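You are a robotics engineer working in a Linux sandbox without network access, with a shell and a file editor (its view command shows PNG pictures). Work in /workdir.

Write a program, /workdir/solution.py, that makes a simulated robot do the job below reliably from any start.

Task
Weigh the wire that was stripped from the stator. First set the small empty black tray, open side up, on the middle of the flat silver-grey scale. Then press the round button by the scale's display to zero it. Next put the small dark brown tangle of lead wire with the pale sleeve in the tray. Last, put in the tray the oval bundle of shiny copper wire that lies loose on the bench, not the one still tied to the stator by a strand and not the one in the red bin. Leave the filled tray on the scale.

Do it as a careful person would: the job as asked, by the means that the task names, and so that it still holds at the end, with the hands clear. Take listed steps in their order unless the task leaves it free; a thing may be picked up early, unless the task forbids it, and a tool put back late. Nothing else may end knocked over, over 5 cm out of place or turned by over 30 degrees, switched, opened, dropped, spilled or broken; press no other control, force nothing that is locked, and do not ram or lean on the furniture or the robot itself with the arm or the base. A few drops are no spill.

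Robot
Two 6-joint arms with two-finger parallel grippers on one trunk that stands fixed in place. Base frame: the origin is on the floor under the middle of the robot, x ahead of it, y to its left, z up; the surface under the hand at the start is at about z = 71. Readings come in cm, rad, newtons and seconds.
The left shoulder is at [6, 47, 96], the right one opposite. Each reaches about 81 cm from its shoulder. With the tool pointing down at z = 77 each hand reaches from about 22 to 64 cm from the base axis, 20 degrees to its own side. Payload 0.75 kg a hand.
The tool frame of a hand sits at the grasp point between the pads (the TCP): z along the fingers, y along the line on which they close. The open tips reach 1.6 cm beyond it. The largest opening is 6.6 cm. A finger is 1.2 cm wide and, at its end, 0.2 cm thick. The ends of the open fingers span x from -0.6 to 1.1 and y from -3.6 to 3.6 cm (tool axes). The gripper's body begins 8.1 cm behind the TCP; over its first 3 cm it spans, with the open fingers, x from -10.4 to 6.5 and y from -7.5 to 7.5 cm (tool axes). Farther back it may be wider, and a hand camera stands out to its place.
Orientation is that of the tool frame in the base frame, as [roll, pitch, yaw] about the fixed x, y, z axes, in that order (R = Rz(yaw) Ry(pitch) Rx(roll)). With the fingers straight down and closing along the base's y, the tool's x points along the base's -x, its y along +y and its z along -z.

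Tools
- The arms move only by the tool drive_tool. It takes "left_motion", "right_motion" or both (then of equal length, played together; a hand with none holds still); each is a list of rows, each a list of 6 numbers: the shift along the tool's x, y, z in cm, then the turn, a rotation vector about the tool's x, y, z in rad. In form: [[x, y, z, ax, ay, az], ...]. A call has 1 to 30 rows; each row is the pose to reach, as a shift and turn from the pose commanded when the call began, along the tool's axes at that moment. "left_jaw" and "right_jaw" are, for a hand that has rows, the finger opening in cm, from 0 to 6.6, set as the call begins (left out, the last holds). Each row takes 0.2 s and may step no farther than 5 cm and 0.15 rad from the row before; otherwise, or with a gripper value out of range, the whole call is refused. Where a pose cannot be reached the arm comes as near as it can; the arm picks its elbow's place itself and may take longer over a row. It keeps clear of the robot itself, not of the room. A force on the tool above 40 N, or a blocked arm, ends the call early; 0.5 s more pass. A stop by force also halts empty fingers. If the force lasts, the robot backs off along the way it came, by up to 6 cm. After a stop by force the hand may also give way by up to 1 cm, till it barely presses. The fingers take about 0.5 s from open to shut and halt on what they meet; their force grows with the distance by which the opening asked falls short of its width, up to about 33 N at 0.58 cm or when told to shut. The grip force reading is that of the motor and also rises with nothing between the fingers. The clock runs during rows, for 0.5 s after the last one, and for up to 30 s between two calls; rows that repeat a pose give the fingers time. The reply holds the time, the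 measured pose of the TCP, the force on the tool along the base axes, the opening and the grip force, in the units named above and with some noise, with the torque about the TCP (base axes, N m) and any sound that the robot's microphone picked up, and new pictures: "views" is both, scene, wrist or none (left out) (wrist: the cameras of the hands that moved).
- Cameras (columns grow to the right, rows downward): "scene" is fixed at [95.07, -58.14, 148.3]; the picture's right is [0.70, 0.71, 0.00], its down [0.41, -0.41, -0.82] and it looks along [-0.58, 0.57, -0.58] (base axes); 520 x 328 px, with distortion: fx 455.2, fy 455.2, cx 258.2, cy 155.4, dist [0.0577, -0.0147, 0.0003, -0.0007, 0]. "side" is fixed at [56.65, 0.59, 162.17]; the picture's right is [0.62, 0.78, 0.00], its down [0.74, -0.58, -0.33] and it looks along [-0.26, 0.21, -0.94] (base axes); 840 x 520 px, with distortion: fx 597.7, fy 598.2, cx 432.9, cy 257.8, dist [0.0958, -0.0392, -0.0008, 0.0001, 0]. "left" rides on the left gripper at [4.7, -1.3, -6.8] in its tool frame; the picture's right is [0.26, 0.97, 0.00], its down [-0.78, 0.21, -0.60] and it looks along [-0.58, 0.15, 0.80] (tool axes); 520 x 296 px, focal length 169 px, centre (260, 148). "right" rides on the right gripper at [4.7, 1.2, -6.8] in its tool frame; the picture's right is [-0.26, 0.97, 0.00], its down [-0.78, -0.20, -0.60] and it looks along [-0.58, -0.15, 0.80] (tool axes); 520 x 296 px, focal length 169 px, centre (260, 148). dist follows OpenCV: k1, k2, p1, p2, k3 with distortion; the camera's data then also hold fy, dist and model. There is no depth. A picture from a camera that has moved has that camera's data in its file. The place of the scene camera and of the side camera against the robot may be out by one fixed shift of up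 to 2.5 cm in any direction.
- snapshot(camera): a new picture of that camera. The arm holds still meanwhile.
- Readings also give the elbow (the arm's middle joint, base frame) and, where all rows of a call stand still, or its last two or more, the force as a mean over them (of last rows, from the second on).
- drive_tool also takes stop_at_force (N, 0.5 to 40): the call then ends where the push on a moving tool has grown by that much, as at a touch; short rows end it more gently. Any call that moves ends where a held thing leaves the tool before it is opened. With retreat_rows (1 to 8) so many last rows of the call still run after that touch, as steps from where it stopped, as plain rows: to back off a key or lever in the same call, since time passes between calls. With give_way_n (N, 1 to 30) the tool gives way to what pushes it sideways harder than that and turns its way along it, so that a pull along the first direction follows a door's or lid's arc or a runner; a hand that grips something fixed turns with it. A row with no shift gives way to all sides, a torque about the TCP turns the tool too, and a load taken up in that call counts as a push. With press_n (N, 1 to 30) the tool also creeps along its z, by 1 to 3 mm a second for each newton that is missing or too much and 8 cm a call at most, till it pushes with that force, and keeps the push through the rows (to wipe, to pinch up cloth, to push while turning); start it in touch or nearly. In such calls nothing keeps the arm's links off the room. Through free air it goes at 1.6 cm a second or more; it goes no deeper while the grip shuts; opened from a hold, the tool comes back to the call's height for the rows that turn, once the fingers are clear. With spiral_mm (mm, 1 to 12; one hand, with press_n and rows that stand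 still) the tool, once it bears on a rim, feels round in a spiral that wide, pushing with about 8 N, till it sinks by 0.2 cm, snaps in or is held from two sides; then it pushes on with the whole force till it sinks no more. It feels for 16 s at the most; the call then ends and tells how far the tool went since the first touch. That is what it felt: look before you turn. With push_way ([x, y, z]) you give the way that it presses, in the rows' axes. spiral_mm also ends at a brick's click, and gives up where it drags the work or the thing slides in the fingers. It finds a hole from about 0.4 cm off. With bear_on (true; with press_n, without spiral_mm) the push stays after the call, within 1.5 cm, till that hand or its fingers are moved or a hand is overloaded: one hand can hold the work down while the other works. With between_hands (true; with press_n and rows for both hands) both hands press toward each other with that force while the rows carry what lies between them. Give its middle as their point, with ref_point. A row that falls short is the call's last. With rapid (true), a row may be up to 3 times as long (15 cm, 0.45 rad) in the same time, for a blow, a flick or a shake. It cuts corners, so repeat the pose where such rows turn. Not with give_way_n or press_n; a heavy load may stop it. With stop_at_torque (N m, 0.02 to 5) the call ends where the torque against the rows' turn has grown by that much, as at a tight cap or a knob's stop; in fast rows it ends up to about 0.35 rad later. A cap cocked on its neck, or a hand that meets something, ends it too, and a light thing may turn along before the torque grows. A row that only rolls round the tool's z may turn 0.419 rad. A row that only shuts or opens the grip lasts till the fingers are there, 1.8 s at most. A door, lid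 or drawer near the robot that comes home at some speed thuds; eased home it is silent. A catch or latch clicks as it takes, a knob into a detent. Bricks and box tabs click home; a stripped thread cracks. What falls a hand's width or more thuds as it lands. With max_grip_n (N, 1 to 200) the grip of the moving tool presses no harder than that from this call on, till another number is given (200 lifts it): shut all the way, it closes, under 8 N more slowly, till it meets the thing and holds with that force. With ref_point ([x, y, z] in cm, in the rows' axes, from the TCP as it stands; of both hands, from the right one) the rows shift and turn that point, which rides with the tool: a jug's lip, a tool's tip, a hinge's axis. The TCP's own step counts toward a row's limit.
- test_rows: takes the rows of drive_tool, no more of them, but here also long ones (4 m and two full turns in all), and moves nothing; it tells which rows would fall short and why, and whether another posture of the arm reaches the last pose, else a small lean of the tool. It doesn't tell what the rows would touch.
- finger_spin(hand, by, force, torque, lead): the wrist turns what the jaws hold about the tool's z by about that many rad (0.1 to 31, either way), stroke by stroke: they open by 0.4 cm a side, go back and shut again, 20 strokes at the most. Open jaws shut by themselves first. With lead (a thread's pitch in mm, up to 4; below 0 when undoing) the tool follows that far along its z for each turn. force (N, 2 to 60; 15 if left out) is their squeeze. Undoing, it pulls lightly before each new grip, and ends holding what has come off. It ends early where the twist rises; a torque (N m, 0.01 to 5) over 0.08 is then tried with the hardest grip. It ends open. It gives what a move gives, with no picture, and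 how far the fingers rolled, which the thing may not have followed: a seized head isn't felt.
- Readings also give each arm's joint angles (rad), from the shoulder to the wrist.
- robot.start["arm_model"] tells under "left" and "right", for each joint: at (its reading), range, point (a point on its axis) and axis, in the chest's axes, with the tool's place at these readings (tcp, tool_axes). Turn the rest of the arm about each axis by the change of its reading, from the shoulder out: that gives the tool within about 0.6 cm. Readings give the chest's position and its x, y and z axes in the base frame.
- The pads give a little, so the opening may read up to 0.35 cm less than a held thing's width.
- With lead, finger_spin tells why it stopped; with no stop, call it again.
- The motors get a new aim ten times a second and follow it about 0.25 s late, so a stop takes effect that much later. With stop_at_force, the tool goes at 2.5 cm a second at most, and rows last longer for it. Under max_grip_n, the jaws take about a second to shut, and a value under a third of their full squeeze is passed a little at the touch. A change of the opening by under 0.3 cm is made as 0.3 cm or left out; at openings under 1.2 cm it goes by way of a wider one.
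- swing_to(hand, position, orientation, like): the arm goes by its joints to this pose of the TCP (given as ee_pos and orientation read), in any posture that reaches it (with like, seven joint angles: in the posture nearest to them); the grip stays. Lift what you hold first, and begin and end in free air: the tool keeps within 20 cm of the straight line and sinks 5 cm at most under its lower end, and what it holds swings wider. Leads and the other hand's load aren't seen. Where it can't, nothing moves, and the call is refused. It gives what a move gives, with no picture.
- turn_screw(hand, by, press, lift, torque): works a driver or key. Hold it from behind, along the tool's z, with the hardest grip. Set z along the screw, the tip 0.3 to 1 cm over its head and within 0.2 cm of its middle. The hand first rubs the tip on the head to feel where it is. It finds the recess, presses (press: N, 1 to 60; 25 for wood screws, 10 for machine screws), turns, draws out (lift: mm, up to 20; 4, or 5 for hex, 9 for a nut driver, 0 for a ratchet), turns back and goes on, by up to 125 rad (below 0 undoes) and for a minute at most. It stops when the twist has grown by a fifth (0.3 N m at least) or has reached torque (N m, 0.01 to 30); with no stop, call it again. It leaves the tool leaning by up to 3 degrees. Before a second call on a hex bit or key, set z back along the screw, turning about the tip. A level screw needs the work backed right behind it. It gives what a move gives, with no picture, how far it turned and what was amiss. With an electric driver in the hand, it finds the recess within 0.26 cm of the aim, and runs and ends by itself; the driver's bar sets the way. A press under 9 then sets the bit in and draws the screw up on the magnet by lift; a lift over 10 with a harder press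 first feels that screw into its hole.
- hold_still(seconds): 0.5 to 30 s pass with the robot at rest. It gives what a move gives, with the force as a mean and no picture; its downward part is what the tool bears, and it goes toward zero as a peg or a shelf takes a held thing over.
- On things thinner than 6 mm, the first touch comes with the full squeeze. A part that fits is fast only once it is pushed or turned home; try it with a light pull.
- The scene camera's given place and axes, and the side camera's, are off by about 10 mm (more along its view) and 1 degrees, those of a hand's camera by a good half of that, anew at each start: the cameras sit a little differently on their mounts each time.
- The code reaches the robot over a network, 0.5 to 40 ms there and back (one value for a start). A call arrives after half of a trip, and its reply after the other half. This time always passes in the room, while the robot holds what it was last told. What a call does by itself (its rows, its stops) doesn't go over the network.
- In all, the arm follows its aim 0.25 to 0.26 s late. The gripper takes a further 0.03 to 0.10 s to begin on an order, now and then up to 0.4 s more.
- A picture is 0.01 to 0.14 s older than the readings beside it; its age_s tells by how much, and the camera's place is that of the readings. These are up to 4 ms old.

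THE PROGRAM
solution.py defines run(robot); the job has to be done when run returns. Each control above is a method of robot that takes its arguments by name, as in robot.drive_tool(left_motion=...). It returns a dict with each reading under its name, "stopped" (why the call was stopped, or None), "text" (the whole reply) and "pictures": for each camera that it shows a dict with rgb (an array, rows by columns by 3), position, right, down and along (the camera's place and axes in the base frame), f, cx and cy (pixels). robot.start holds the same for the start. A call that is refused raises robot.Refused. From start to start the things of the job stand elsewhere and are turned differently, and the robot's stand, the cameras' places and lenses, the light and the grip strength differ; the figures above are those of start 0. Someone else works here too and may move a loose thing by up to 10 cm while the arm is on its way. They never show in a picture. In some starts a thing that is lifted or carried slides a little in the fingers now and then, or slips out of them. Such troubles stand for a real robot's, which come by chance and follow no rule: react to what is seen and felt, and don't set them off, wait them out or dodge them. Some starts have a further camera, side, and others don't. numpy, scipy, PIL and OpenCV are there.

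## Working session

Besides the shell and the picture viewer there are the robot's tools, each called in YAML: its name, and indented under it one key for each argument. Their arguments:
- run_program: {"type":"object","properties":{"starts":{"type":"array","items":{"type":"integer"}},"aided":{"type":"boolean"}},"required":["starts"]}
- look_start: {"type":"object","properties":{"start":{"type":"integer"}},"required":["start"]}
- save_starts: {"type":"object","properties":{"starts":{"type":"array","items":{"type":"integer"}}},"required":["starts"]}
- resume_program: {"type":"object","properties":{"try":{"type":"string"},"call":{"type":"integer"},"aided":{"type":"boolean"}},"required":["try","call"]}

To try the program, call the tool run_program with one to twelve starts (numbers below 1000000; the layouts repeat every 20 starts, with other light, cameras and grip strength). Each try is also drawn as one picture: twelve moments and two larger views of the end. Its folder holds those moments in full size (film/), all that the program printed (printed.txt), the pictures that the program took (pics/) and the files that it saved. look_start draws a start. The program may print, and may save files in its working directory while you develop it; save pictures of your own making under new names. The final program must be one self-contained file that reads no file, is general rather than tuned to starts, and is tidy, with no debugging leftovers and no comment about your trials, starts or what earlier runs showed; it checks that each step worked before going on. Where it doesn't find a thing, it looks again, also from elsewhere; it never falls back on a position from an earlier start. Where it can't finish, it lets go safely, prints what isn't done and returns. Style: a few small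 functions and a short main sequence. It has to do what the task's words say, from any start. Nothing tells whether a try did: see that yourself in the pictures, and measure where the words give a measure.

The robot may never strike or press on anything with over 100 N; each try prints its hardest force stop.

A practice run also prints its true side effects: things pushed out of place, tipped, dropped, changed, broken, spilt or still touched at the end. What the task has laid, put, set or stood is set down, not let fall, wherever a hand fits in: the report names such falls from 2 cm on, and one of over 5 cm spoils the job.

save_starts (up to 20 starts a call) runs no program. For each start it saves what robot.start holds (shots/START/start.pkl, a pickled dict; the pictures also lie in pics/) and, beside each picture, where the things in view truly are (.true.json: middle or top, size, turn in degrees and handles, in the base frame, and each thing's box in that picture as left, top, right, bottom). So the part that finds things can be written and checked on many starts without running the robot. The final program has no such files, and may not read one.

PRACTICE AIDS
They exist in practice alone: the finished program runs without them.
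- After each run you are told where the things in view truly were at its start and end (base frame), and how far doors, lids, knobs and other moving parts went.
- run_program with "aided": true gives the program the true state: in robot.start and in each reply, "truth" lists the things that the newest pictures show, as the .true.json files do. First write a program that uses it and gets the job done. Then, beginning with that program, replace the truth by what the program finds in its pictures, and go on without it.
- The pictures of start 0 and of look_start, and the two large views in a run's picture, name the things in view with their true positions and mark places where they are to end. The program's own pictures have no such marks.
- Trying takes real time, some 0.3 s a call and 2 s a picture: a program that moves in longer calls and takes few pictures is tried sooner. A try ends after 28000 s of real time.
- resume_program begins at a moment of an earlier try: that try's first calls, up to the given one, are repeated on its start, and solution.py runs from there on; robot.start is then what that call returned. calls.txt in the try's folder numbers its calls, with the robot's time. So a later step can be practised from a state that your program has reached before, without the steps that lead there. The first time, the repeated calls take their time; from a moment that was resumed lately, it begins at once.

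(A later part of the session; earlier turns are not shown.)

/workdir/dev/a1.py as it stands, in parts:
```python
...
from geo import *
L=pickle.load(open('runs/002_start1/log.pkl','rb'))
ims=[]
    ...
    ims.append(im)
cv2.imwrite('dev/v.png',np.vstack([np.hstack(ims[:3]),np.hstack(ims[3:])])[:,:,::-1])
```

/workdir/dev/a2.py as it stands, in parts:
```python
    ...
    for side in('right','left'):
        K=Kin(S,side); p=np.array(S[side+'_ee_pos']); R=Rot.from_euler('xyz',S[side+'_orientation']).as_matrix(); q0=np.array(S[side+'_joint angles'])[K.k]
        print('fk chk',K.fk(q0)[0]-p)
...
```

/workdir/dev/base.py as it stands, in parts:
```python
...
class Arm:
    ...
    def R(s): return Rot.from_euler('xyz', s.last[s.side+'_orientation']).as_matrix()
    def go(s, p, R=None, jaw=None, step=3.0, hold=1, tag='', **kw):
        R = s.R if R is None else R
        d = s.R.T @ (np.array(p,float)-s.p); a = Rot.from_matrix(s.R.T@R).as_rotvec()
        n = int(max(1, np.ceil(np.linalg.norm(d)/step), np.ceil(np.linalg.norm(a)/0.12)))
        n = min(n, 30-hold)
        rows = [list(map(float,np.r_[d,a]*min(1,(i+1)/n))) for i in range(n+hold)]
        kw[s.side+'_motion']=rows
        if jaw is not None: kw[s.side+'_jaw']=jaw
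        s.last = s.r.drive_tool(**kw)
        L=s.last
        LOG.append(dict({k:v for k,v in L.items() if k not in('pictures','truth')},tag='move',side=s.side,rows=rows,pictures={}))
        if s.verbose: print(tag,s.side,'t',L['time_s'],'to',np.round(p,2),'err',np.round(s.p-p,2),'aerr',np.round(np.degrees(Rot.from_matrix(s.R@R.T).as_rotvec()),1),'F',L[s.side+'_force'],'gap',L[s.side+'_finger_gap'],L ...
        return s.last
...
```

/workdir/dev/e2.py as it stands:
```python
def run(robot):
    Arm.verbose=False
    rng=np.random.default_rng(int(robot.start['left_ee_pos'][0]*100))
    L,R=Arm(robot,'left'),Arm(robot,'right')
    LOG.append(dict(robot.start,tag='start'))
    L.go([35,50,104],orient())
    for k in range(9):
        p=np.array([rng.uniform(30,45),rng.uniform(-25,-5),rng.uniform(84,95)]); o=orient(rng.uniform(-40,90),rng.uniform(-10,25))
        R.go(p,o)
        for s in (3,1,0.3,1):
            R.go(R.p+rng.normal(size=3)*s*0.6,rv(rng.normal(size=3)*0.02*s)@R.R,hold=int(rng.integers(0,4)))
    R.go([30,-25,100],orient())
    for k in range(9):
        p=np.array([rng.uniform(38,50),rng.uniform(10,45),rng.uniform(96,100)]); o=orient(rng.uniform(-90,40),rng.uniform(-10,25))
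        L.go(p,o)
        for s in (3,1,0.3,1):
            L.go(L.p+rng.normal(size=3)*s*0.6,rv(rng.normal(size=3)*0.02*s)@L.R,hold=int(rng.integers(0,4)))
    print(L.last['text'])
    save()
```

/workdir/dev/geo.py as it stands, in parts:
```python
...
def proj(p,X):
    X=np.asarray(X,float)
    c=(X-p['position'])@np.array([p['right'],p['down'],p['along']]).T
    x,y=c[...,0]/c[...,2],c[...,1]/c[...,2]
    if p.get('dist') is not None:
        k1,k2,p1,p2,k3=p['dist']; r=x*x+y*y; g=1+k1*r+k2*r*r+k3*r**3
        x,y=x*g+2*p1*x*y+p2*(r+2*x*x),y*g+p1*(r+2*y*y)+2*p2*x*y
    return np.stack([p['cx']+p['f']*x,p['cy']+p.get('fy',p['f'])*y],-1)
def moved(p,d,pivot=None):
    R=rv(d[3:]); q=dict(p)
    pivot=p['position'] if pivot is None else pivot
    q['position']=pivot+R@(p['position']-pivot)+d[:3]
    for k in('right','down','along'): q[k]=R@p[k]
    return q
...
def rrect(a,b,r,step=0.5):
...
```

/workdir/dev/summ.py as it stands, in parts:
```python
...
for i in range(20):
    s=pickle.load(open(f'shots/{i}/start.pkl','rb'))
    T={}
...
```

run_program:
  starts: [22,43,67,90]
  aided: true

```text
start 22: the program ran to its end; ended at 64 s after 57 calls; force stops 0; side effects: none; picture: runs/004_start22/film.png
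truly, at the start (base frame, cm): small tray middle [37.5, -20.6, 72.5], turned -167.0 degrees; scrap scale pan top [42.8, 3.0, 72.8], turned -90.0 degrees; scrap scale tare button middle [32.4, -2.5, 72.9], slid to -0.0 (shut 0.0, open 0.2); lead wire tangle middle [45.0, 41.4, 72.2], turned 34.0 degrees; finished copper bundle middle [42.6, 22.7, 73.3], turned 100.0 degrees; terminal winding frame middle [31.6, 28.1, 79.2], turned -53.0 degrees; nearly stripped stator middle [28.3, 25.6, 79.1], turned -53.0 degrees; copper wire middle [30.7, 19.3, 77.1]; plain winding frame middle [25.0, 23.1, 79.1], turned -53.0 degrees; spring clip middle [56.3, -19.2, 72.6], turned -60.0 degrees; scrap scale middle [41.0, 3.0, 71.9], turned -90.0 degrees; copper wire ball middle [17.1, 13.7, 72.8], turned -62.0 degrees; broken plastic piece middle [59.4, 18.8, 72.8], turned -80.0 degrees; broken plastic piece middle [62.6, 9.6, 72.8], turned 50.0 degrees; plywood board middle [62.6, 2.3, 71.6], turned -89.0 degrees; long bolt middle [26.6, -41.2, 71.4], turned 132.0 degrees
truly, at the end (base frame, cm): small tray middle [37.5, -20.6, 72.5], turned -167.0 degrees; scrap scale pan top [42.8, 3.0, 72.8], turned -90.0 degrees; scrap scale tare button middle [32.4, -2.5, 72.9], slid to -0.0 (shut 0.0, open 0.2); lead wire tangle middle [45.0, 41.4, 72.2], turned 34.0 degrees; finished copper bundle middle [42.6, 22.7, 73.3], turned 100.0 degrees; copper wire middle [30.7, 19.3, 77.1]; terminal winding frame middle [31.6, 28.1, 79.2], turned -53.0 degrees; nearly stripped stator middle [28.3, 25.6, 79.1], turned -53.0 degrees; plain winding frame middle [25.0, 23.1, 79.1], turned -53.0 degrees; scrap scale middle [41.0, 3.0, 71.9], turned -90.0 degrees; broken plastic piece middle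 [59.4, 18.8, 72.8], turned -80.0 degrees; long bolt middle [26.6, -41.2, 71.4], turned 132.0 degrees; broken plastic piece middle [62.6, 9.6, 72.8], turned 50.0 degrees; copper wire ball middle [17.1, 13.7, 72.8], turned -62.0 degrees; broken plastic piece middle [66.4, 21.1, 72.7], turned 110.0 degrees; plywood board middle [62.6, 2.3, 71.6], turned -89.0 degrees
truly, parts that move: scrap scale tare button slides from 0 (shut) to 2 (open) mm: -0 at the start, -0 to -0 on the way, -0 at the end

start 43: the program ran to its end; ended at 62 s after 57 calls; force stops 0; side effects: none; picture: runs/004_start43/film.png
truly, at the start (base frame, cm): small tray middle [39.3, -20.4, 72.5], turned -83.0 degrees; scrap scale pan top [47.8, 8.0, 72.8], turned -90.0 degrees; scrap scale tare button middle [37.4, 2.5, 72.9], slid to -0.0 (shut 0.0, open 0.2); lead wire tangle middle [49.9, 38.1, 72.2], turned 148.0 degrees; finished copper bundle middle [48.1, 26.5, 73.3], turned -91.0 degrees; plain winding frame middle [30.0, 28.1, 79.1], turned -53.0 degrees; nearly stripped stator middle [33.3, 30.6, 79.1], turned -53.0 degrees; terminal winding frame middle [36.6, 33.1, 79.2], turned -53.0 degrees; copper wire middle [35.7, 24.4, 77.1]; copper wire ball middle [22.1, 18.7, 72.8], turned -62.0 degrees; scrap scale middle [46.0, 8.0, 71.9], turned -90.0 degrees; copper lead snip middle [22.1, -31.8, 71.2], turned 0.0 degrees; long bolt middle [31.6, -36.2, 71.4], turned 132.0 degrees; spring clip middle [61.3, -14.2, 72.6], turned -60.0 degrees; copper lead snip middle [25.1, -39.9, 71.2], turned -70.0 degrees; broken plastic piece middle [64.4, 23.8, 72.8], turned -80.0 degrees
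truly, at the end (base frame, cm): small tray middle [39.3, -20.4, 72.5], turned -83.0 degrees; scrap scale pan top [47.8, 8.0, 72.8], turned -90.0 degrees; scrap scale tare button middle [37.4, 2.5, 72.9], slid to -0.0 (shut 0.0, open 0.2); lead wire tangle middle [49.9, 38.1, 72.2], turned 148.0 degrees; finished copper bundle middle [48.1, 26.5, 73.3], turned -91.0 degrees; copper wire middle [35.7, 24.4, 77.1]; terminal winding frame middle [36.6, 33.1, 79.2], turned -53.0 degrees; nearly stripped stator middle [33.3, 30.6, 79.1], turned -53.0 degrees; plain winding frame middle [30.0, 28.1, 79.1], turned -53.0 degrees; scrap scale middle [46.0, 8.0, 71.9], turned -90.0 degrees; broken plastic piece middle [64.4, 23.8, 72.8], turned -80.0 degrees; copper lead snip middle [22.1, -31.8, 71.2], turned 0.0 degrees; long bolt middle [31.6, -36.2, 71.4], turned 132.0 degrees; broken plastic piece middle [67.6, 14.6, 72.8], turned 50.0 degrees; copper lead snip middle [25.1, -39.9, 71.2], turned -70.0 degrees; copper wire ball middle [22.1, 18.7, 72.8], turned -62.0 degrees
truly, parts that move: scrap scale tare button slides from 0 (shut) to 2 (open) mm: -0 at the start, -0 to -0 on the way, -0 at the end

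start 67: the program ran to its end; ended at 63 s after 57 calls; force stops 0; side effects: none; picture: runs/004_start67/film.png
truly, at the start (base frame, cm): small tray middle [31.1, -17.2, 72.5], turned 82.0 degrees; scrap scale pan top [42.8, 3.0, 72.8], turned -90.0 degrees; scrap scale tare button middle [32.4, -2.5, 72.9], slid to -0.0 (shut 0.0, open 0.2); lead wire tangle middle [45.6, 33.5, 72.2], turned 126.0 degrees; finished copper bundle middle [46.0, 20.0, 73.3], turned 0.0 degrees; terminal winding frame middle [31.6, 28.1, 79.2], turned -53.0 degrees; nearly stripped stator middle [28.3, 25.6, 79.1], turned -53.0 degrees; copper wire middle [30.7, 19.3, 77.1]; plain winding frame middle [25.0, 23.1, 79.1], turned -53.0 degrees; broken plastic piece middle [59.4, 18.8, 72.8], turned -80.0 degrees; spring clip middle [56.3, -19.2, 72.6], turned -60.0 degrees; scrap scale middle [41.0, 3.0, 71.9], turned -90.0 degrees; broken plastic piece middle [66.4, 21.1, 72.7], turned 110.0 degrees; broken plastic piece middle [67.2, 31.6, 72.6], turned -70.0 degrees; broken plastic piece middle [62.6, 9.6, 72.8], turned 50.0 degrees; broken plastic piece middle [68.9, 15.0, 72.9], turned -10.0 degrees
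truly, at the end (base frame, cm): small tray middle [31.1, -17.2, 72.5], turned 82.0 degrees; scrap scale pan top [42.8, 3.0, 72.8], turned -90.0 degrees; scrap scale tare button middle [32.4, -2.5, 72.9], slid to -0.0 (shut 0.0, open 0.2); lead wire tangle middle [45.6, 33.5, 72.2], turned 126.0 degrees; finished copper bundle middle [46.0, 20.0, 73.3], turned 0.0 degrees; terminal winding frame middle [31.6, 28.1, 79.2], turned -53.0 degrees; copper wire middle [30.7, 19.3, 77.1]; nearly stripped stator middle [28.3, 25.6, 79.1], turned -53.0 degrees; plain winding frame middle [25.0, 23.1, 79.1], turned -53.0 degrees; scrap scale middle [41.0, 3.0, 71.9], turned -90.0 degrees; broken plastic piece middle [59.4, 18.8, 72.8], turned -80.0 degrees; long bolt middle [26.6, -41.2, 71.4], turned 132.0 degrees; broken plastic piece middle [62.6, 9.6, 72.8], turned 50.0 degrees; copper lead snip middle [17.1, -36.8, 71.2], turned 0.0 degrees; copper wire ball middle [17.1, 13.7, 72.8], turned -62.0 degrees; broken plastic piece middle [66.4, 21.1, 72.7], turned 110.0 degrees
truly, parts that move: scrap scale tare button slides from 0 (shut) to 2 (open) mm: -0 at the start, -0 to -0 on the way, -0 at the end

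start 90: the program ran to its end; ended at 64 s after 57 calls; force stops 0; side effects: none; picture: runs/004_start90/film.png
truly, at the start (base frame, cm): small tray middle [38.0, -23.5, 72.5], turned -120.0 degrees; scrap scale pan top [42.8, -2.0, 72.8], turned -90.0 degrees; scrap scale tare button middle [32.4, -7.5, 72.9], slid to -0.0 (shut 0.0, open 0.2); lead wire tangle middle [43.7, 35.8, 72.2], turned -141.0 degrees; finished copper bundle middle [44.6, 17.1, 73.3], turned -88.0 degrees; terminal winding frame middle [31.6, 23.1, 79.2], turned -53.0 degrees; nearly stripped stator middle [28.3, 20.6, 79.1], turned -53.0 degrees; copper wire middle [30.7, 14.4, 77.1]; plain winding frame middle [25.0, 18.1, 79.1], turned -53.0 degrees; copper wire ball middle [17.1, 8.7, 72.8], turned -62.0 degrees; scrap scale middle [41.0, -2.0, 71.9], turned -90.0 degrees; spring clip middle [56.3, -24.2, 72.6], turned -60.0 degrees; broken plastic piece middle [59.4, 13.8, 72.8], turned -80.0 degrees; long bolt middle [26.6, -46.2, 71.4], turned 132.0 degrees; broken plastic piece middle [62.6, 4.6, 72.8], turned 50.0 degrees; plywood board middle [62.6, -2.7, 71.6], turned -89.0 degrees
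truly, at the end (base frame, cm): small tray middle [38.0, -23.5, 72.5], turned -120.0 degrees; scrap scale pan top [42.8, -2.0, 72.8], turned -90.0 degrees; scrap scale tare button middle [32.4, -7.5, 72.9], slid to -0.0 (shut 0.0, open 0.2); lead wire tangle middle [43.7, 35.8, 72.2], turned -141.0 degrees; finished copper bundle middle [44.6, 17.1, 73.3], turned -88.0 degrees; copper wire middle [30.7, 14.4, 77.1]; terminal winding frame middle [31.6, 23.1, 79.2], turned -53.0 degrees; nearly stripped stator middle [28.3, 20.6, 79.1], turned -53.0 degrees; plain winding frame middle [25.0, 18.1, 79.1], turned -53.0 degrees; scrap scale middle [41.0, -2.0, 71.9], turned -90.0 degrees; broken plastic piece middle [59.4, 13.8, 72.8], turned -80.0 degrees; broken plastic piece middle [62.6, 4.6, 72.8], turned 50.0 degrees; copper wire ball middle [17.1, 8.7, 72.8], turned -62.0 degrees; broken plastic piece middle [66.4, 16.1, 72.7], turned 110.0 degrees; copper lead snip middle [17.1, -41.8, 71.2], turned 0.0 degrees; long bolt middle [26.6, -46.2, 71.4], turned 132.0 degrees
truly, parts that move: scrap scale tare button slides from 0 (shut) to 2 (open) mm: -0 at the start, -0 to -0 on the way, -0 at the end
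```

```bash
cd /workdir; cat > dev/a3.py <<'E'
import sys; sys.path.insert(0,'dev')
from geo import *
L=pickle.load(open('runs/002_start1/log.pkl','rb'))
ims=[]
for i in (16,21,23,22):
    p=L[i]['pictures']['left']; im=p['rgb'][85:185,180:340].astype(np.float32)
    im=(255*(im/255)**0.6).astype(np.uint8)
    im=cv2.resize(im,None,fx=5,fy=5,interpolation=cv2.INTER_CUBIC)
    for u in range(180,340,10): cv2.putText(im,str(u),(int((u-180+.5)*5)-12,12),0,0.35,(255,0,0),1); cv2.line(im,(int((u-180+.5)*5),14),(int((u-180+.5)*5),22),(255,0,0))
    for v in range(90,185,10): cv2.putText(im,str(v),(0,int((v-85+.5)*5)+4),0,0.35,(255,0,0),1)
    ims.append(im)
    r=L[i]['read']; R=Rot.from_euler('xyz',r['left_orientation']).as_matrix()
    print(R.T@(p['position']-r['left_ee_pos']),R.T@p['along'],R.T@p['right'],r['left_finger_gap'])
cv2.imwrite('dev/v.png',np.vstack([np.hstack(ims[:2]),np.hstack(ims[2:])])[:,:,::-1])
for i in range(0,20,4):
    s=pickle.load(open(f'shots/{i}/start.pkl','rb'))
    for h in('left','right'):
        p=s['pictures'][h]; R=Rot.from_euler('xyz',s[h+'_orientation']).as_matrix()
        print(i,h,np.round(R.T@(p['position']-s[h+'_ee_pos']),2),np.round(R.T@p['along'],3),p['f'],p['cx'],p['cy'])
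E
python3 dev/a3.py
```

```text
[ 4.74703254 -1.28255139 -6.78699816] [-0.57827233  0.15157963  0.80168723] [0.25542832 0.96685133 0.00154163] 6.6
[ 4.72947745 -1.24905818 -6.8079363 ] [-0.57811388  0.15377709  0.80131609] [ 2.56129088e-01  9.66674911e-01 -6.89703881e-04] 6.6
[ 4.71656577 -1.26278533 -6.79760109] [-0.57725196  0.15417164  0.80178572] [ 0.25514702  0.96689609 -0.00228735] 3.0
[ 4.70999357 -1.27274268 -6.79810905] [-0.57854593  0.15388297  0.80102201] [ 0.25548622  0.96687985 -0.00128018] 0.0
0 left [ 4.75 -1.19 -6.77] [-0.577  0.153  0.802] 169.0 260.0 148.0
0 right [ 4.68  1.2  -6.79] [-0.577 -0.151  0.803] 169.0 260.0 148.0
4 left [ 4.74 -1.32 -6.78] [-0.578  0.154  0.801] 169.0 260.0 148.0
4 right [ 4.82  1.29 -6.77] [-0.577 -0.153  0.802] 169.0 260.0 148.0
8 left [ 4.76 -1.31 -6.79] [-0.577  0.154  0.802] 169.0 260.0 148.0
8 right [ 4.82  1.25 -6.74] [-0.576 -0.151  0.803] 169.0 260.0 148.0
12 left [ 4.76 -1.27 -6.8 ] [-0.578  0.152  0.802] 169.0 260.0 148.0
12 right [ 4.81  1.26 -6.76] [-0.579 -0.152  0.801] 169.0 260.0 148.0
16 left [ 4.77 -1.19 -6.77] [-0.578  0.153  0.802] 169.0 260.0 148.0
16 right [ 4.69  1.23 -6.75] [-0.577 -0.153  0.803] 169.0 260.0 148.0
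```

View /workdir/dev/v.png

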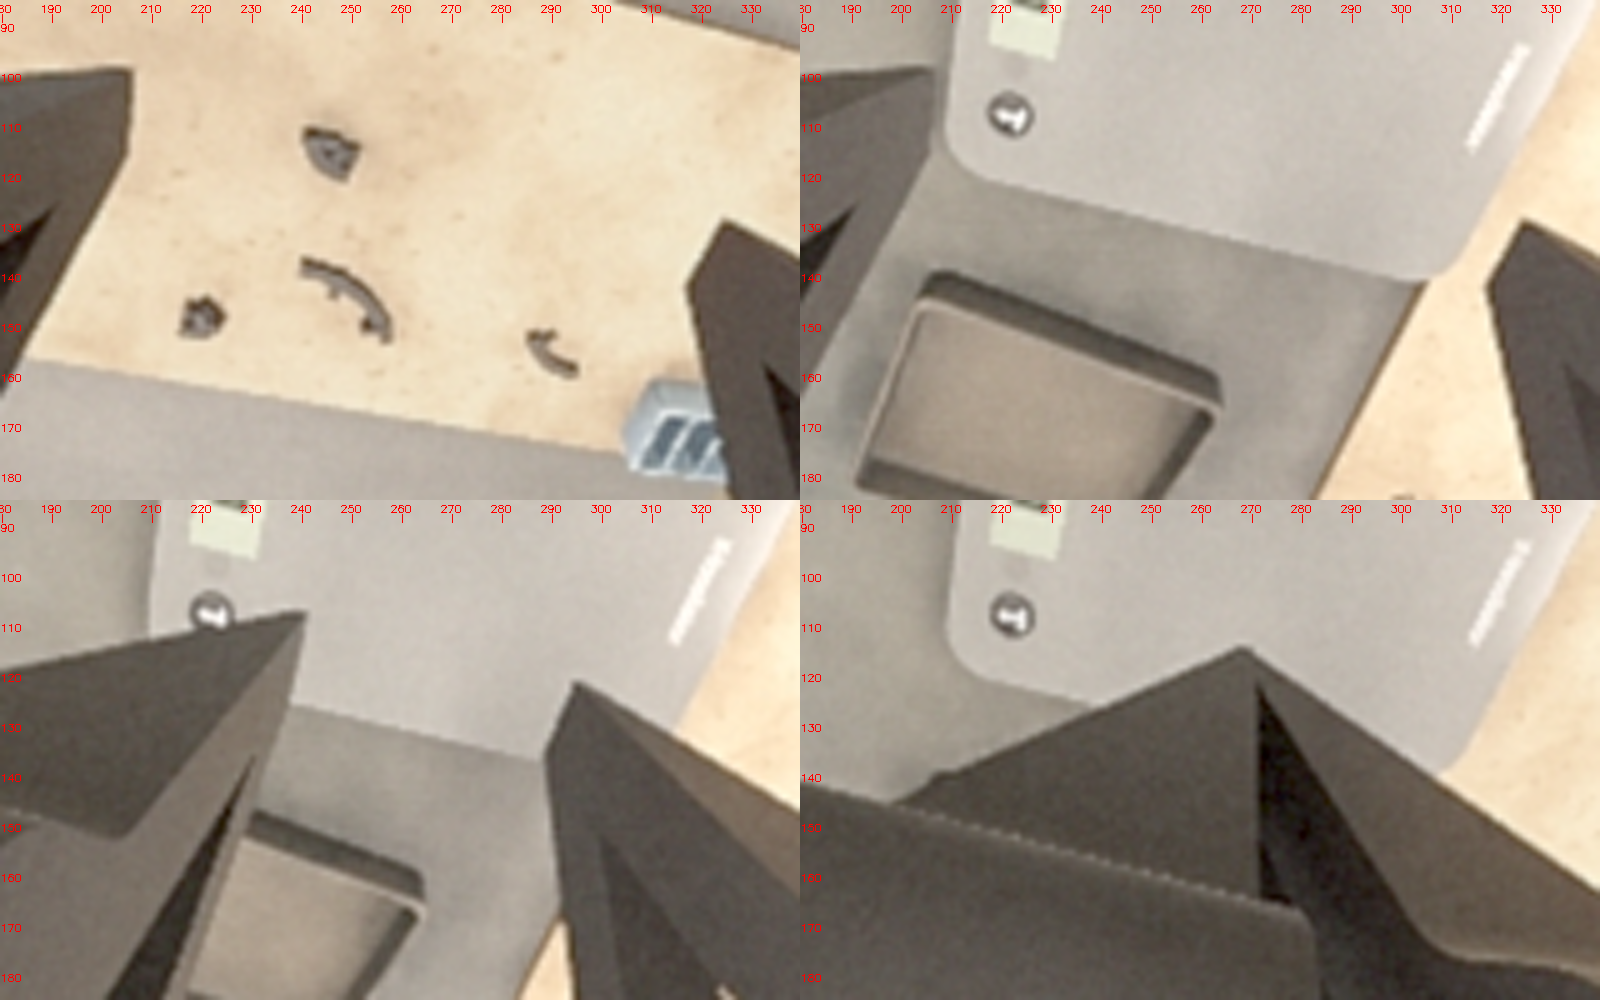

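```bash
cd /workdir; cat >> dev/geo.py <<'E'
def samp(img,uv):
    sh=uv.shape[:-1]; uv=uv.reshape(-1,2)
    return ndi.map_coordinates(img,[uv[:,1],uv[:,0]],order=1,cval=np.nan).reshape(sh)
def snap(img,project,sign,x0,sigma,reaches=(10,6,3,2),x=None):
    """project(x,shift)->uv of the model points shifted along their normals; sign>0: darker along the normal"""
    x0=np.array(x0,float); x=x0.copy() if x is None else np.array(x,float)
    for reach in reaches:
        uv,tan,nor=project(x)
        n=np.stack([tan[:,1],-tan[:,0]],1); n/=np.linalg.norm(n,axis=1)[:,None]+1e-9; n*=np.sign((n*nor).sum(1))[:,None]
        t=np.arange(-reach-1,reach+1.01,0.25)
        pr=samp(img,uv[:,None]+t[:,None]*n[:,None])
        sl=pr[:,:-8]-pr[:,8:]; t=t[4:-4]
        sl=np.where(sign[:,None]==0,np.abs(sl),sl*sign[:,None])
        ok=np.isfinite(sl).all(1); sl=np.nan_to_num(sl)
        b=np.argmax(sl*(1-0.4*(t/reach)**2),1); st=sl[np.arange(len(b)),b]
        w=ok*np.clip(st/0.1,0,1)*(np.abs(t[b])<reach); tg=uv+t[b,None]*n
        f=lambda x: np.r_[w*((project(x)[0]-tg)*n).sum(1)/(0.15*reach+0.2),(x-x0)/sigma]
        x=least_squares(f,x,loss='cauchy',x_scale=sigma).x
    r=((project(x)[0]-tg)*n).sum(1)
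    return x,((np.abs(r)<0.8)&(w>0.3)).sum()/max(ok.sum(),1),tg,(np.abs(r)<0.8)&(w>0.3),r
def finger_pts(m,gap):
    xa,xb,z,dy,cx,dx,dyy=m
    P=[];T=[];N=[]
    for s in(-1,1):
        y=gap/2
        A=np.array([xa,s*(y+dy),z]);B=np.array([xb,s*(y+dy),z]);C=np.array([cx,s*(y+dy),-2.5]);D=np.array([dx,s*(y+dyy),-1.0])
        for a,b,n,k in((A,B,[0,-s,1],8),(B,C,[-1,-s,0],14),(A,D,[1,0,1],14)):
            for t in np.linspace(0.15,0.85,k): P.append(a+t*(b-a));T.append((b-a)/np.linalg.norm(b-a));N.append(n)
    return np.array(P),np.array(T),np.array(N,float)
def toolcam(p,read,side):
    R=Rot.from_euler('xyz',read[side+'_orientation']).as_matrix(); q=dict(p)
    q['position']=R.T@(p['position']-read[side+'_ee_pos'])
    for k in('right','down','along'): q[k]=R.T@p[k]
    return q
def loggrey(p): return np.log(p['rgb'].mean(2)+10)
E
cat > dev/a4.py <<'E'
import sys; sys.path.insert(0,'dev')
from geo import *
np.set_printoptions(precision=2,suppress=True,linewidth=200)
L=pickle.load(open('runs/002_start1/log.pkl','rb'))
q=toolcam(L[16]['pictures']['left'],L[16]['read'],'left')
obs=[(6.6,[(206,98),(205,115),(324,128.5),(317,141.5)],[(180,163),(326,184)],[(180,99.5),(340,137.5)]),(3.0,[(241,106.5),(238,123),(294.5,120.5),(288.5,135)],[(216,184),(295.5,184)],[(180,119),(340,148)])]
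def res(v):
    m=v[:7]; r=[]
    for gap,c,inn,top in obs:
        xa,xb,z,dy,cx,dx,dyy=m
        for k,s in enumerate((-1,1)):
            y=gap/2
            X=np.array([[xa,s*(y+dy),z],[xb,s*(y+dy),z],[cx,s*(y+dy),-2.5],[dx,s*(y+dyy),-1.0]])+v[7:]
            A,B,C,D=proj(q,X)
            cr=lambda a,b,p: ((b-a)[0]*(p-a)[1]-(b-a)[1]*(p-a)[0])/np.linalg.norm(b-a)
            r+=list(A-c[2*k])+list(B-c[2*k+1])+[cr(B,C,inn[k]),cr(A,D,top[k])]
    return np.r_[r,v[7]*10,v[9]*10]
o=least_squares(res,[.8,-.4,1.6,0,-1.5,1.5,1.5,0,0,0]); print(o.x,o.fun)
m=o.x[:7]
ims=[];X=[]
for i in range(20):
    s=pickle.load(open(f'shots/{i}/start.pkl','rb'))
    for h in('left','right'):
        q=toolcam(s['pictures'][h],s,h); P,T,N=finger_pts(m,6.6)
        def pr(x):
            uv=proj(q,P+x); return uv,proj(q,P+x+.01*T)-uv,proj(q,P+x+.01*N)-uv
        x,sc,tg,ok,r=snap(loggrey(q),pr,-np.ones(len(P)),[0,0,0],np.ones(3)*.5,(20,12,6,3,2))
        print(i,h,x,round(sc,2),end=' | '); X.append(x)
    print()
X=np.array(X); print(X[::2].mean(0),X[1::2].mean(0),X.std(0))
E
python3 dev/a4.py
```

```text
[ 0.83 -0.19  2.04  0.18 -0.91  1.38  1.65  0.    0.18 -0.  ] [-0.92  0.25 -1.13  0.2   0.97  1.1  -0.64 -1.13 -1.28 -0.46  1.61  0.83 -2.72 -0.07 -2.88 -0.58  4.28 -0.16  0.67 -0.07  0.43 -0.15 -0.68  0.06  0.   -0.  ]
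0 left [-0.17  0.12 -0.37] 0.81 | 0 right [ 0.01  0.14 -0.05] 0.85 | 
1 left [0.02 0.17 0.09] 0.65 | 1 right [-0.16  0.19  0.46] 0.9 | 
2 left [ 0.7  -0.26 -1.02] 0.79 | 2 right [-0.96  0.08  0.  ] 0.9 | 
3 left [-0.4  -0.45  0.24] 0.89 | 3 right [ 0.16  0.32 -0.27] 0.85 | 
4 left [-0.17 -0.2   0.03] 0.9 | 4 right [0.27 0.28 0.87] 0.64 | 
5 left [-0.18  0.15 -0.48] 0.81 | 5 right [-0.07  0.1   0.38] 0.86 | 
6 left [-0.16  0.27 -0.04] 0.74 | 6 right [-1.03 -0.07 -0.03] 0.93 | 
7 left [ 0.74  0.21 -0.83] 0.82 | 7 right [-0.11 -0.55 -0.48] 0.74 | 
8 left [-0.6  -0.22 -0.08] 0.79 | 8 right [-0.58  0.   -0.74] 0.86 | 
9 left [-0.72  0.3   1.11] 0.82 | 9 right [-0.13  0.4   0.55] 0.96 | 
10 left [ 0.1  -0.44 -1.33] 0.83 | 10 right [ 0.2   0.42 -0.37] 0.71 | 
11 left [ 0.38 -0.58 -1.76] 0.53 | 11 right [ 0.7   0.35 -0.34] 0.67 | 
12 left [-0.39  0.46 -0.08] 0.64 | 12 right [-0.11  0.52  0.03] 0.88 | 
13 left [-0.5  -0.24 -0.65] 0.82 | 13 right [ 0.1  -0.39  0.03] 0.68 | 
14 left [-0.23  0.79  0.16] 0.74 | 14 right [-0.23  0.16  0.68] 0.76 | 
15 left [-0.69 -0.22  0.57] 0.94 | 15 right [-0.03  0.85  0.46] 0.69 | 
16 left [-0.43  0.45  0.36] 0.75 | 16 right [-0.18  0.32  0.38] 0.81 | 
17 left [-0.16 -0.72  0.32] 0.86 | 17 right [ 0.43 -1.05 -0.86] 0.56 | 
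18 left [-1.06 -0.22  0.55] 0.82 | 18 right [-0.16  0.34  0.27] 0.94 | 
19 left [-1.12 -0.2   0.31] 0.88 | 19 right [-0.06 -0.4   0.75] 0.76 | 
[-0.25 -0.04 -0.15] [-0.1   0.1   0.09] [0.45 0.4  0.6 ]
```

```bash
cd /workdir; cat >> dev/geo.py <<'E'
def finger_pts(m,gap):
    xa,xb,z,dy,cx,dx,dyy,cy,zb,dya=m
    P=[];T=[];N=[]
    for s in(-1,1):
        y=gap/2
        A=np.array([xa,s*(y+dy),z]);A2=np.array([xa,s*(y+dya),z]);B=np.array([xb,s*(y+dy),zb]);C=np.array([cx,s*(y+cy),-3.5]);D=np.array([dx,s*(y+dyy),-1.0])
        for a,b,n,k in((A,B,[0,-s,1],8),(B,C,[-1,-s,0],14),(A2,D,[1,0,1],14)):
            for t in np.linspace(0.15,0.85,k): P.append(a+t*(b-a));T.append((b-a)/np.linalg.norm(b-a));N.append(n)
    return np.array(P),np.array(T),np.array(N,float)
E
cat > dev/a5.py <<'E'
import sys; sys.path.insert(0,'dev')
from geo import *
np.set_printoptions(precision=2,suppress=True,linewidth=200)
Q=[]
for i in range(20):
    s=pickle.load(open(f'shots/{i}/start.pkl','rb'))
    for h in('left','right'):
        q=toolcam(s['pictures'][h],s,h); q['g']=loggrey(q); Q.append(q)
m=np.array([.8,-.3,1.8,.1,-1.1,1.38,1.65,.1,1.8,.15]); X=np.zeros((40,6))
for it in range(5):
    D=[]
    for k,q in enumerate(Q):
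        P,T,N=finger_pts(m,6.6)
        def pr(x,P=P,T=T,N=N):
            c=moved(q,x); uv=proj(c,P); return uv,proj(c,P+.01*T)-uv,proj(c,P+.01*N)-uv
        x,sc,tg,ok,r=snap(q['g'],pr,-np.ones(len(P)),np.zeros(6),np.array([.5]*3+[.01]*3),(20,12,6,3,2) if it<2 else (4,3),x=X[k])
        X[k]=x; t=pr(x)[1]; n=np.stack([t[:,1],-t[:,0]],1); n/=np.linalg.norm(n,axis=1)[:,None]
        D.append((tg,n,np.abs(r)<1.5,sc))
    def res(v):
        P,_,_=finger_pts(v[:10],6.6); x=v[10:].reshape(40,6)
        return np.r_[np.concatenate([ok*((proj(moved(q,xx),P)-tg)*n).sum(1)/0.5 for q,xx,(tg,n,ok,_) in zip(Q,x,D)]),(x/np.array([.5]*3+[.01]*3)).ravel(),(v[2]-1.6)/.1,(v[8]-v[2])/.2,(v[3]-v[7])/.1]
    S=np.zeros((40*72+243,250),bool); S[:,:10]=1
    for k in range(40): S[k*72:(k+1)*72,10+6*k:16+6*k]=1; S[2880+6*k:2886+6*k,10+6*k:16+6*k]=1
    o=least_squares(res,np.r_[m,X.ravel()],jac_sparsity=S,loss='soft_l1',max_nfev=30,x_scale=np.r_[np.ones(10),np.tile([1,1,1,.03,.03,.03],40)]); m=o.x[:10]; X=o.x[10:].reshape(40,6)
    print(m,'score',np.mean([d[3] for d in D]),np.min([d[3] for d in D]),'mean',X[:,:3].mean(0),np.degrees(X[:,3:].mean(0)),'sd',X[:,:3].std(0),np.degrees(X[:,3:].std(0)),np.std(o.fun[:2880])/2)
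E
python3 dev/a5.py
```

```text
[ 0.87 -0.1   1.54 -0.02 -1.81  1.39  1.22  0.42  1.54  0.12] score 0.884375 0.5972222222222222 mean [ 0.01 -0.07  0.08] [-0.11  0.   -0.24] sd [0.42 0.36 0.53] [0.62 0.51 0.73] 0.28749511504944786
[ 0.89 -0.06  1.52 -0.03 -1.79  1.41  1.16  0.41  1.51  0.12] score 0.961111111111111 0.5416666666666666 mean [-0.01 -0.09  0.08] [-0.13 -0.   -0.41] sd [0.43 0.4  0.55] [0.8  0.52 1.76] 0.2555676780101603
[ 0.9  -0.05  1.52 -0.03 -1.77  1.42  1.15  0.41  1.52  0.09] score 0.9586805555555555 0.5555555555555556 mean [-0.01 -0.09  0.08] [-0.14  0.01 -0.42] sd [0.43 0.4  0.55] [0.78 0.52 1.74] 0.266443505488433
[ 0.9  -0.05  1.52 -0.03 -1.77  1.43  1.12  0.41  1.52  0.11] score 0.9569444444444443 0.5694444444444444 mean [-0.01 -0.09  0.08] [-0.14 -0.01 -0.42] sd [0.43 0.4  0.55] [0.77 0.55 1.75] 0.26066781743672546
[ 0.9  -0.05  1.52 -0.03 -1.76  1.44  1.11  0.4   1.52  0.1 ] score 0.9572916666666667 0.5138888888888888 mean [-0.01 -0.09  0.08] [-0.13 -0.01 -0.42] sd [0.42 0.4  0.55] [0.76 0.54 1.76] 0.257941145364589
```

```bash
cd /workdir; cat >> dev/geo.py <<'E'
FM=np.array([0.9,-0.05,1.52,-0.03,-1.76,1.44,1.11,0.4,1.52,0.1])
def calib(pairs,side):
    q=toolcam(*pairs[0],side); g=np.mean([loggrey(p) for p,_ in pairs],0); P,T,N=finger_pts(FM,6.6)
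    def pr(x):
        c=moved(q,x); uv=proj(c,P); return uv,proj(c,P+.01*T)-uv,proj(c,P+.01*N)-uv
    x,sc,*_=snap(g,pr,-np.ones(len(P)),np.zeros(6),np.array([.5]*3+[.008]*3),(25,20,12,6,3,2))
    return x,sc
def fixcam(p,read,side,x):
    R=Rot.from_euler('xyz',read[side+'_orientation']).as_matrix()
    return moved(p,np.r_[R@x[:3],R@x[3:]])
def scale_pts():
    P,N=rrect(11,8.5,2.0,0.7); S=np.where(P[:,0]>9,0,1)
    D,DN=rrect(1.2,3.1,0.05,0.4); D=D[20:]+[-8.6,0]; DN=DN[20:]
    t=np.linspace(0,2*np.pi,16,endpoint=False); BN=np.c_[np.cos(t),np.sin(t)]; B=BN*.9+[-8.6,-5.5]
    P=np.r_[np.c_[P,0*P[:,0]],np.c_[D,0*D[:,0]],np.c_[B,0*t+.15]]; N=np.r_[N,DN,BN]; N=np.c_[N,0*N[:,0]]
    return P,np.cross([0,0,1],N),N,np.r_[S,np.ones(len(D)),-np.ones(16)]
def fmask(q,gap):
    m=np.zeros(q['rgb'].shape[:2],np.uint8)
    for s in(-1,1):
        y=gap/2
        X=np.array([[1.2,s*(y-.3),1.8],[-.2,s*(y-.3),1.8],[-2.6,s*(y-.1),-5.5],[2,s*(y+4),-6],[2.6,s*(y+5),-4],[2.2,s*(y+2),-2]])
        cv2.fillConvexPoly(m,cv2.convexHull(proj(q,X).astype(np.int32)),1)
    return m>0
E
cat > dev/a6.py <<'E'
import sys; sys.path.insert(0,'dev')
from geo import *
np.set_printoptions(precision=2,suppress=True,linewidth=200)
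P,T,N,S=scale_pts(); ims=[]
for run in sorted(glob.glob('runs/004_*')):
    L=pickle.load(open(run+'/log.pkl','rb')); sc=np.array([t for t in L[0]['truth'] if t['name']=='scrap scale'][0]['centre'])+[0,0,.9]
    for side in('right','left'):
        pairs=[(r['pictures'][side],r['read']) for r in L if r['tag']=='scale' and side in r['pictures']]
        cal,s=calib(pairs,side); print(run,side,'cal',cal[:3],np.degrees(cal[3:]),s)
        for p,read in pairs:
            c=fixcam(p,read,side,cal); tcp=np.array(read[side+'_ee_pos']); R=Rot.from_euler('xyz',read[side+'_orientation']).as_matrix()
            g=loggrey(c); g[fmask(toolcam(c,read,side),6.6)]=np.nan
            def pr(x):
                q=moved(c,x,tcp); uv=proj(q,P+sc); return uv,proj(q,P+sc+.01*T)-uv,proj(q,P+sc+.01*N)-uv
            x,s,tg,ok,r=snap(g,pr,S,np.zeros(6),np.array([.7]*3+[.07]*3),(20,14,10,6,4,2,2))
            print('   tcp',np.round(tcp),'yaw %4.0f'%np.degrees(np.arctan2(-R[1,0],-R[0,0])),'dp',x[:3],'rot base',np.degrees(x[3:]).round(1),'tool',np.degrees(R.T@x[3:]).round(1),round(s,2))
E
python3 dev/a6.py
```

```text
runs/004_start22 right cal [-0.55  0.03  0.55] [-0.26 -0.46  0.28] 1.0
   tcp [31. -3. 96.] yaw   -0 dp [-0.52  0.07  0.24] rot base [ 3.1 -0.1 -5. ] tool [-3.1 -0.1  5.1] 1.0
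   tcp [31. -3. 86.] yaw   -0 dp [-0.39  0.26  0.32] rot base [ 2.8  0.1 -5.1] tool [-2.8  0.1  5.1] 0.99
   tcp [31. -3. 90.] yaw    0 dp [-0.45  0.17  0.32] rot base [ 2.9 -0.1 -5. ] tool [-3.  -0.1  5. ] 0.99
   tcp [31. -5. 94.] yaw   50 dp [-0.4   0.34  0.36] rot base [ 3.2  0.8 -5.1] tool [-1.6 -1.9  5.5] 1.0
   tcp [31. -5. 84.] yaw   50 dp [-0.33  0.48  0.18] rot base [ 3.   0.2 -5.2] tool [-1.1 -2.2  5.5] 1.0
   tcp [31. -5. 88.] yaw   50 dp [-0.4   0.41  0.27] rot base [ 3.1  0.3 -5.3] tool [-1.3 -2.1  5.6] 0.99
   tcp [35. -5. 86.] yaw   90 dp [-0.2   0.56  0.55] rot base [ 1.8  0.9 -5.6] tool [ 0.6 -1.9  5.6] 0.93
   tcp [31. -3. 86.] yaw  -30 dp [-0.25  0.16  0.39] rot base [ 2.9  0.8 -5.3] tool [-2.2  2.2  5.3] 0.98
   tcp [29. -7. 86.] yaw   20 dp [-0.44  0.33  0.26] rot base [ 3.7  0.6 -4.8] tool [-2.3 -0.7  5.5] 0.96
runs/004_start22 left cal [ 0.87  0.46 -0.87] [ 0.08 -0.32 -0.41] 1.0
   tcp [37.  8. 97.] yaw  -45 dp [ 0.12 -0.13  0.44] rot base [0.7 0.6 1.4] tool [-0.   0.9 -1.4] 0.99
   tcp [37.  8. 87.] yaw  -45 dp [0.17 0.25 0.24] rot base [-0.2  1.   1.5] tool [ 0.8  0.5 -1.5] 0.97
   tcp [37.  8. 91.] yaw  -45 dp [ 0.09 -0.11  0.43] rot base [0.9 0.7 1.5] tool [-0.1  1.1 -1.5] 0.97
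   tcp [33.  3. 91.] yaw    0 dp [0.08 0.04 0.23] rot base [0.3 0.7 1.6] tool [-0.3  0.7 -1.6] 0.99
   tcp [33.  3. 84.] yaw   -0 dp [0.04 0.2  0.17] rot base [-0.   0.6  1.7] tool [ 0.1  0.7 -1.6] 0.97
   tcp [39.  9. 91.] yaw  -90 dp [0.38 0.15 0.13] rot base [-0.1  1.3  1.3] tool [ 1.3 -0.1 -1.3] 0.96
   tcp [39.  9. 85.] yaw  -90 dp [0.14 0.05 0.21] rot base [0.4 0.7 1.4] tool [ 0.7  0.4 -1.4] 0.99
   tcp [39.  9. 91.] yaw -130 dp [0.47 0.12 0.14] rot base [-0.1  1.5  1.3] tool [ 1.1 -1.  -1.3] 0.97
   tcp [41. 17. 97.] yaw  -90 dp [ 0.12 -0.03  0.25] rot base [0.1 0.6 1.4] tool [ 0.6  0.1 -1.4] 0.98
runs/004_start43 right cal [ 0.4   0.08 -0.82] [-0.81 -0.16  0.39] 1.0
   tcp [36.  2. 96.] yaw    0 dp [-0.41  1.06  0.34] rot base [ 3.  -1.3 -0.7] tool [-3.  -1.3  0.7] 0.99
   tcp [36.  2. 85.] yaw   -0 dp [-0.5   0.74  0.2 ] rot base [ 2.9 -1.1 -0.9] tool [-2.9 -1.1  0.9] 0.99
   tcp [36.  2. 90.] yaw   -0 dp [-0.58  0.67  0.18] rot base [ 3.  -1.2 -0.9] tool [-3.  -1.2  0.8] 0.99
   tcp [36. -0. 94.] yaw   50 dp [-0.68  0.75  0.36] rot base [ 2.9 -1.3 -1. ] tool [-0.7 -3.1  1.1] 1.0
   tcp [36.  0. 84.] yaw   50 dp [-0.62  0.82  0.12] rot base [ 3.  -1.6 -1. ] tool [-0.6 -3.3  1.2] 0.98
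   tcp [36. -0. 88.] yaw   50 dp [-0.62  0.71  0.21] rot base [ 3.1 -1.4 -1.1] tool [-0.7 -3.3  1.3] 1.0
   tcp [40. -0. 86.] yaw   90 dp [-0.47  0.69  0.45] rot base [ 2.4 -1.8 -1.7] tool [ 2.2 -2.4  1.2] 0.92
   tcp [36.  2. 86.] yaw  -30 dp [-0.34  0.65  0.2 ] rot base [ 3.2 -0.4 -1.1] tool [-2.9  1.2  1.1] 1.0
   tcp [34. -2. 86.] yaw   21 dp [-0.71  0.87  0.27] rot base [ 3.  -0.9 -0.7] tool [-2.2 -1.9  1.3] 0.94
runs/004_start43 left cal [-0.24 -0.07  0.57] [0.06 0.97 0.19] 1.0
   tcp [42. 13. 97.] yaw  -45 dp [-0.18 -0.46  0.12] rot base [ 1.5 -4.6 -5.8] tool [-4.3 -2.2  5.8] 1.0
   tcp [42. 13. 87.] yaw  -45 dp [-0.18 -0.49  0.16] rot base [ 1.5 -4.3 -6.8] tool [-4.1 -2.   6.8] 0.99
   tcp [42. 13. 91.] yaw  -45 dp [-0.11 -0.42  0.19] rot base [ 1.4 -4.3 -6.4] tool [-4.1 -2.1  6.4] 0.99
   tcp [38.  8. 92.] yaw    0 dp [-0.24 -0.7   0.05] rot base [ 1.6 -5.  -6.4] tool [-1.5 -4.9  6.5] 0.98
   tcp [38.  8. 85.] yaw    0 dp [-0.15 -0.72  0.09] rot base [ 1.4 -4.4 -7. ] tool [-1.4 -4.5  7. ] 1.0
   tcp [44. 14. 91.] yaw  -90 dp [ 0.14 -0.63  0.29] rot base [ 2.2 -3.5 -6.8] tool [-3.5  2.3  6.7] 0.97
   tcp [44. 14. 85.] yaw  -90 dp [-0.03 -0.49  0.2 ] rot base [ 1.7 -3.5 -7. ] tool [-3.5  1.7  7.1] 0.95
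   tcp [44. 14. 91.] yaw -130 dp [-0.01 -0.43  0.16] rot base [ 1.8 -3.7 -6.5] tool [-1.7  3.8  6.5] 0.98
   tcp [46. 22. 97.] yaw  -90 dp [-0.06 -0.86  0.69] rot base [ 3.6 -3.8 -6.1] tool [-3.8  3.5  6.1] 0.99
runs/004_start67 right cal [ 0.62 -0.16 -1.05] [ 0.34  0.95 -0.45] 1.0
   tcp [31. -3. 96.] yaw   -0 dp [-0.04 -0.2  -0.42] rot base [-0.8 -3.2  2.1] tool [ 0.8 -3.2 -2.1] 0.99
   tcp [31. -3. 85.] yaw   -0 dp [ 0.13 -0.07 -0.3 ] rot base [-1.  -2.9  2.8] tool [ 1.  -2.9 -2.8] 1.0
   tcp [31. -3. 90.] yaw    0 dp [ 0.1  -0.06 -0.35] rot base [-1.  -2.9  2.5] tool [ 1.  -2.9 -2.5] 0.99
   tcp [31. -5. 94.] yaw   50 dp [-0.2   0.17 -0.52] rot base [-1.2 -3.3  2.3] tool [ 2.9 -1.2 -2.8] 1.0
   tcp [31. -5. 84.] yaw   50 dp [-0.05  0.28 -0.57] rot base [-1.3 -3.3  3. ] tool [ 2.8 -1.1 -3.5] 1.0
   tcp [31. -5. 88.] yaw   50 dp [-0.12  0.19 -0.73] rot base [-1.  -3.5  2.7] tool [ 2.8 -1.5 -3.3] 1.0
   tcp [35. -5. 86.] yaw   90 dp [-0.29  0.19 -0.32] rot base [-1.7 -2.6  2.7] tool [ 1.8  1.7 -3.3] 0.94
   tcp [31. -3. 86.] yaw  -30 dp [ 0.3  -0.03 -0.18] rot base [-1.5 -2.   2.6] tool [ 0.3 -2.5 -2.6] 1.0
   tcp [29. -7. 86.] yaw   20 dp [ 0.14  0.25 -0.33] rot base [-1.1 -3.1  3.2] tool [ 1.2 -2.5 -3.6] 0.98
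runs/004_start67 left cal [-0.1   0.51  0.53] [-0.88  0.42 -0.52] 1.0
   tcp [37.  8. 96.] yaw  -45 dp [0.26 0.05 0.57] rot base [ 3.1  1.3 -3.5] tool [-1.3  3.1  3.5] 1.0
   tcp [37.  8. 87.] yaw  -45 dp [0.29 0.5  0.28] rot base [ 1.9  1.5 -3.8] tool [-0.3  2.4  3.8] 0.99
   tcp [37.  8. 91.] yaw  -45 dp [0.31 0.55 0.29] rot base [ 1.8  1.5 -3.6] tool [-0.3  2.4  3.6] 0.98
   tcp [33.  3. 91.] yaw   -0 dp [0.34 0.44 0.39] rot base [ 1.8  0.9 -3.6] tool [-1.8  0.9  3.6] 0.99
   tcp [33.  3. 85.] yaw    0 dp [0.27 0.43 0.29] rot base [ 1.8  1.  -3.7] tool [-1.8  0.9  3.7] 0.99
   tcp [39.  9. 91.] yaw  -90 dp [0.55 0.47 0.2 ] rot base [ 2.3  2.  -4. ] tool [2.  2.3 4. ] 1.0
   tcp [39.  9. 85.] yaw  -90 dp [0.46 0.28 0.43] rot base [ 3.   1.9 -4.2] tool [1.9 3.  4.2] 0.9
   tcp [39.  9. 91.] yaw -130 dp [0.4  0.62 0.16] rot base [ 2.   1.4 -3.8] tool [2.3 0.6 3.7] 0.98
   tcp [41. 17. 97.] yaw  -89 dp [0.12 0.34 0.14] rot base [ 2.3  1.4 -3.6] tool [1.3 2.3 3.6] 0.96
runs/004_start90 right cal [-0.1  -0.31  0.55] [ 0.07 -0.24  0.41] 1.0
   tcp [31. -8. 96.] yaw   -0 dp [-0.23 -0.49  0.11] rot base [ 1.4  1.5 -1.5] tool [-1.4  1.5  1.5] 0.99
   tcp [31. -8. 85.] yaw    0 dp [-0.05 -0.47  0.11] rot base [ 1.5  1.4 -1.9] tool [-1.5  1.4  1.9] 0.99
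   tcp [31. -8. 90.] yaw   -0 dp [-0.08 -0.43  0.16] rot base [ 1.3  1.6 -1.7] tool [-1.3  1.7  1.7] 0.99
   tcp [ 31. -10.  94.] yaw   50 dp [-0.21 -0.12  0.02] rot base [ 1.1  1.5 -2.1] tool [-1.4  0.1  2.4] 1.0
   tcp [ 31. -10.  84.] yaw   50 dp [ 0.04 -0.1  -0.18] rot base [ 1.   1.  -2.5] tool [-1.  -0.2  2.7] 1.0
   tcp [ 31. -10.  88.] yaw   50 dp [-0.06 -0.13 -0.08] rot base [ 1.1  1.3 -2.4] tool [-1.3  0.   2.6] 0.98
   tcp [ 35. -10.  86.] yaw   90 dp [-0.03  0.14  0.36] rot base [ 0.7  1.9 -2.2] tool [-1.3 -0.8  2.7] 0.92
   tcp [31. -8. 86.] yaw  -30 dp [ 0.03 -0.42  0.22] rot base [ 1.1  2.1 -2.2] tool [0.1 2.4 2.2] 0.99
   tcp [ 29. -12.  86.] yaw   20 dp [ 0.13 -0.42 -0.2 ] rot base [ 1.2  1.  -2.4] tool [-0.8  0.6  2.7] 0.95
runs/004_start90 left cal [-0.36  0.33  0.25] [0.24 0.46 0.18] 1.0
   tcp [37.  3. 97.] yaw  -45 dp [ 0.12 -0.75  0.53] rot base [ 2.2 -2.6  1.1] tool [-3.4 -0.3 -1.1] 0.99
   tcp [37.  3. 87.] yaw  -45 dp [ 0.06 -0.33  0.35] rot base [ 1.2 -2.3  0.2] tool [-2.4 -0.8 -0.2] 0.99
   tcp [37.  3. 90.] yaw  -45 dp [ 0.05 -0.24  0.29] rot base [ 1.  -2.6  0.6] tool [-2.5 -1.1 -0.7] 0.99
   tcp [33. -2. 91.] yaw    0 dp [-0.1  -0.54  0.33] rot base [ 1.  -2.7  1.1] tool [-1.  -2.8 -1. ] 0.99
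   tcp [33. -2. 85.] yaw   -0 dp [-0.19 -0.52  0.28] rot base [ 1.  -2.8  0.4] tool [-1.  -2.8 -0.4] 1.0
   tcp [39.  4. 91.] yaw  -90 dp [ 0.2  -0.69  0.48] rot base [ 2.6 -2.6  0.3] tool [-2.6  2.6 -0.4] 0.98
   tcp [39.  4. 85.] yaw  -90 dp [-0.09 -0.41  0.22] rot base [ 1.6 -2.8  0. ] tool [-2.8  1.6 -0. ] 0.92
   tcp [39.  4. 91.] yaw -130 dp [ 0.24 -0.28  0.12] rot base [ 1.1 -2.5  0.5] tool [-1.1  2.4 -0.5] 0.98
   tcp [41. 12. 97.] yaw  -90 dp [ 0.04 -0.55  0.49] rot base [ 2.7 -2.8  0.9] tool [-2.9  2.7 -0.9] 0.98
```

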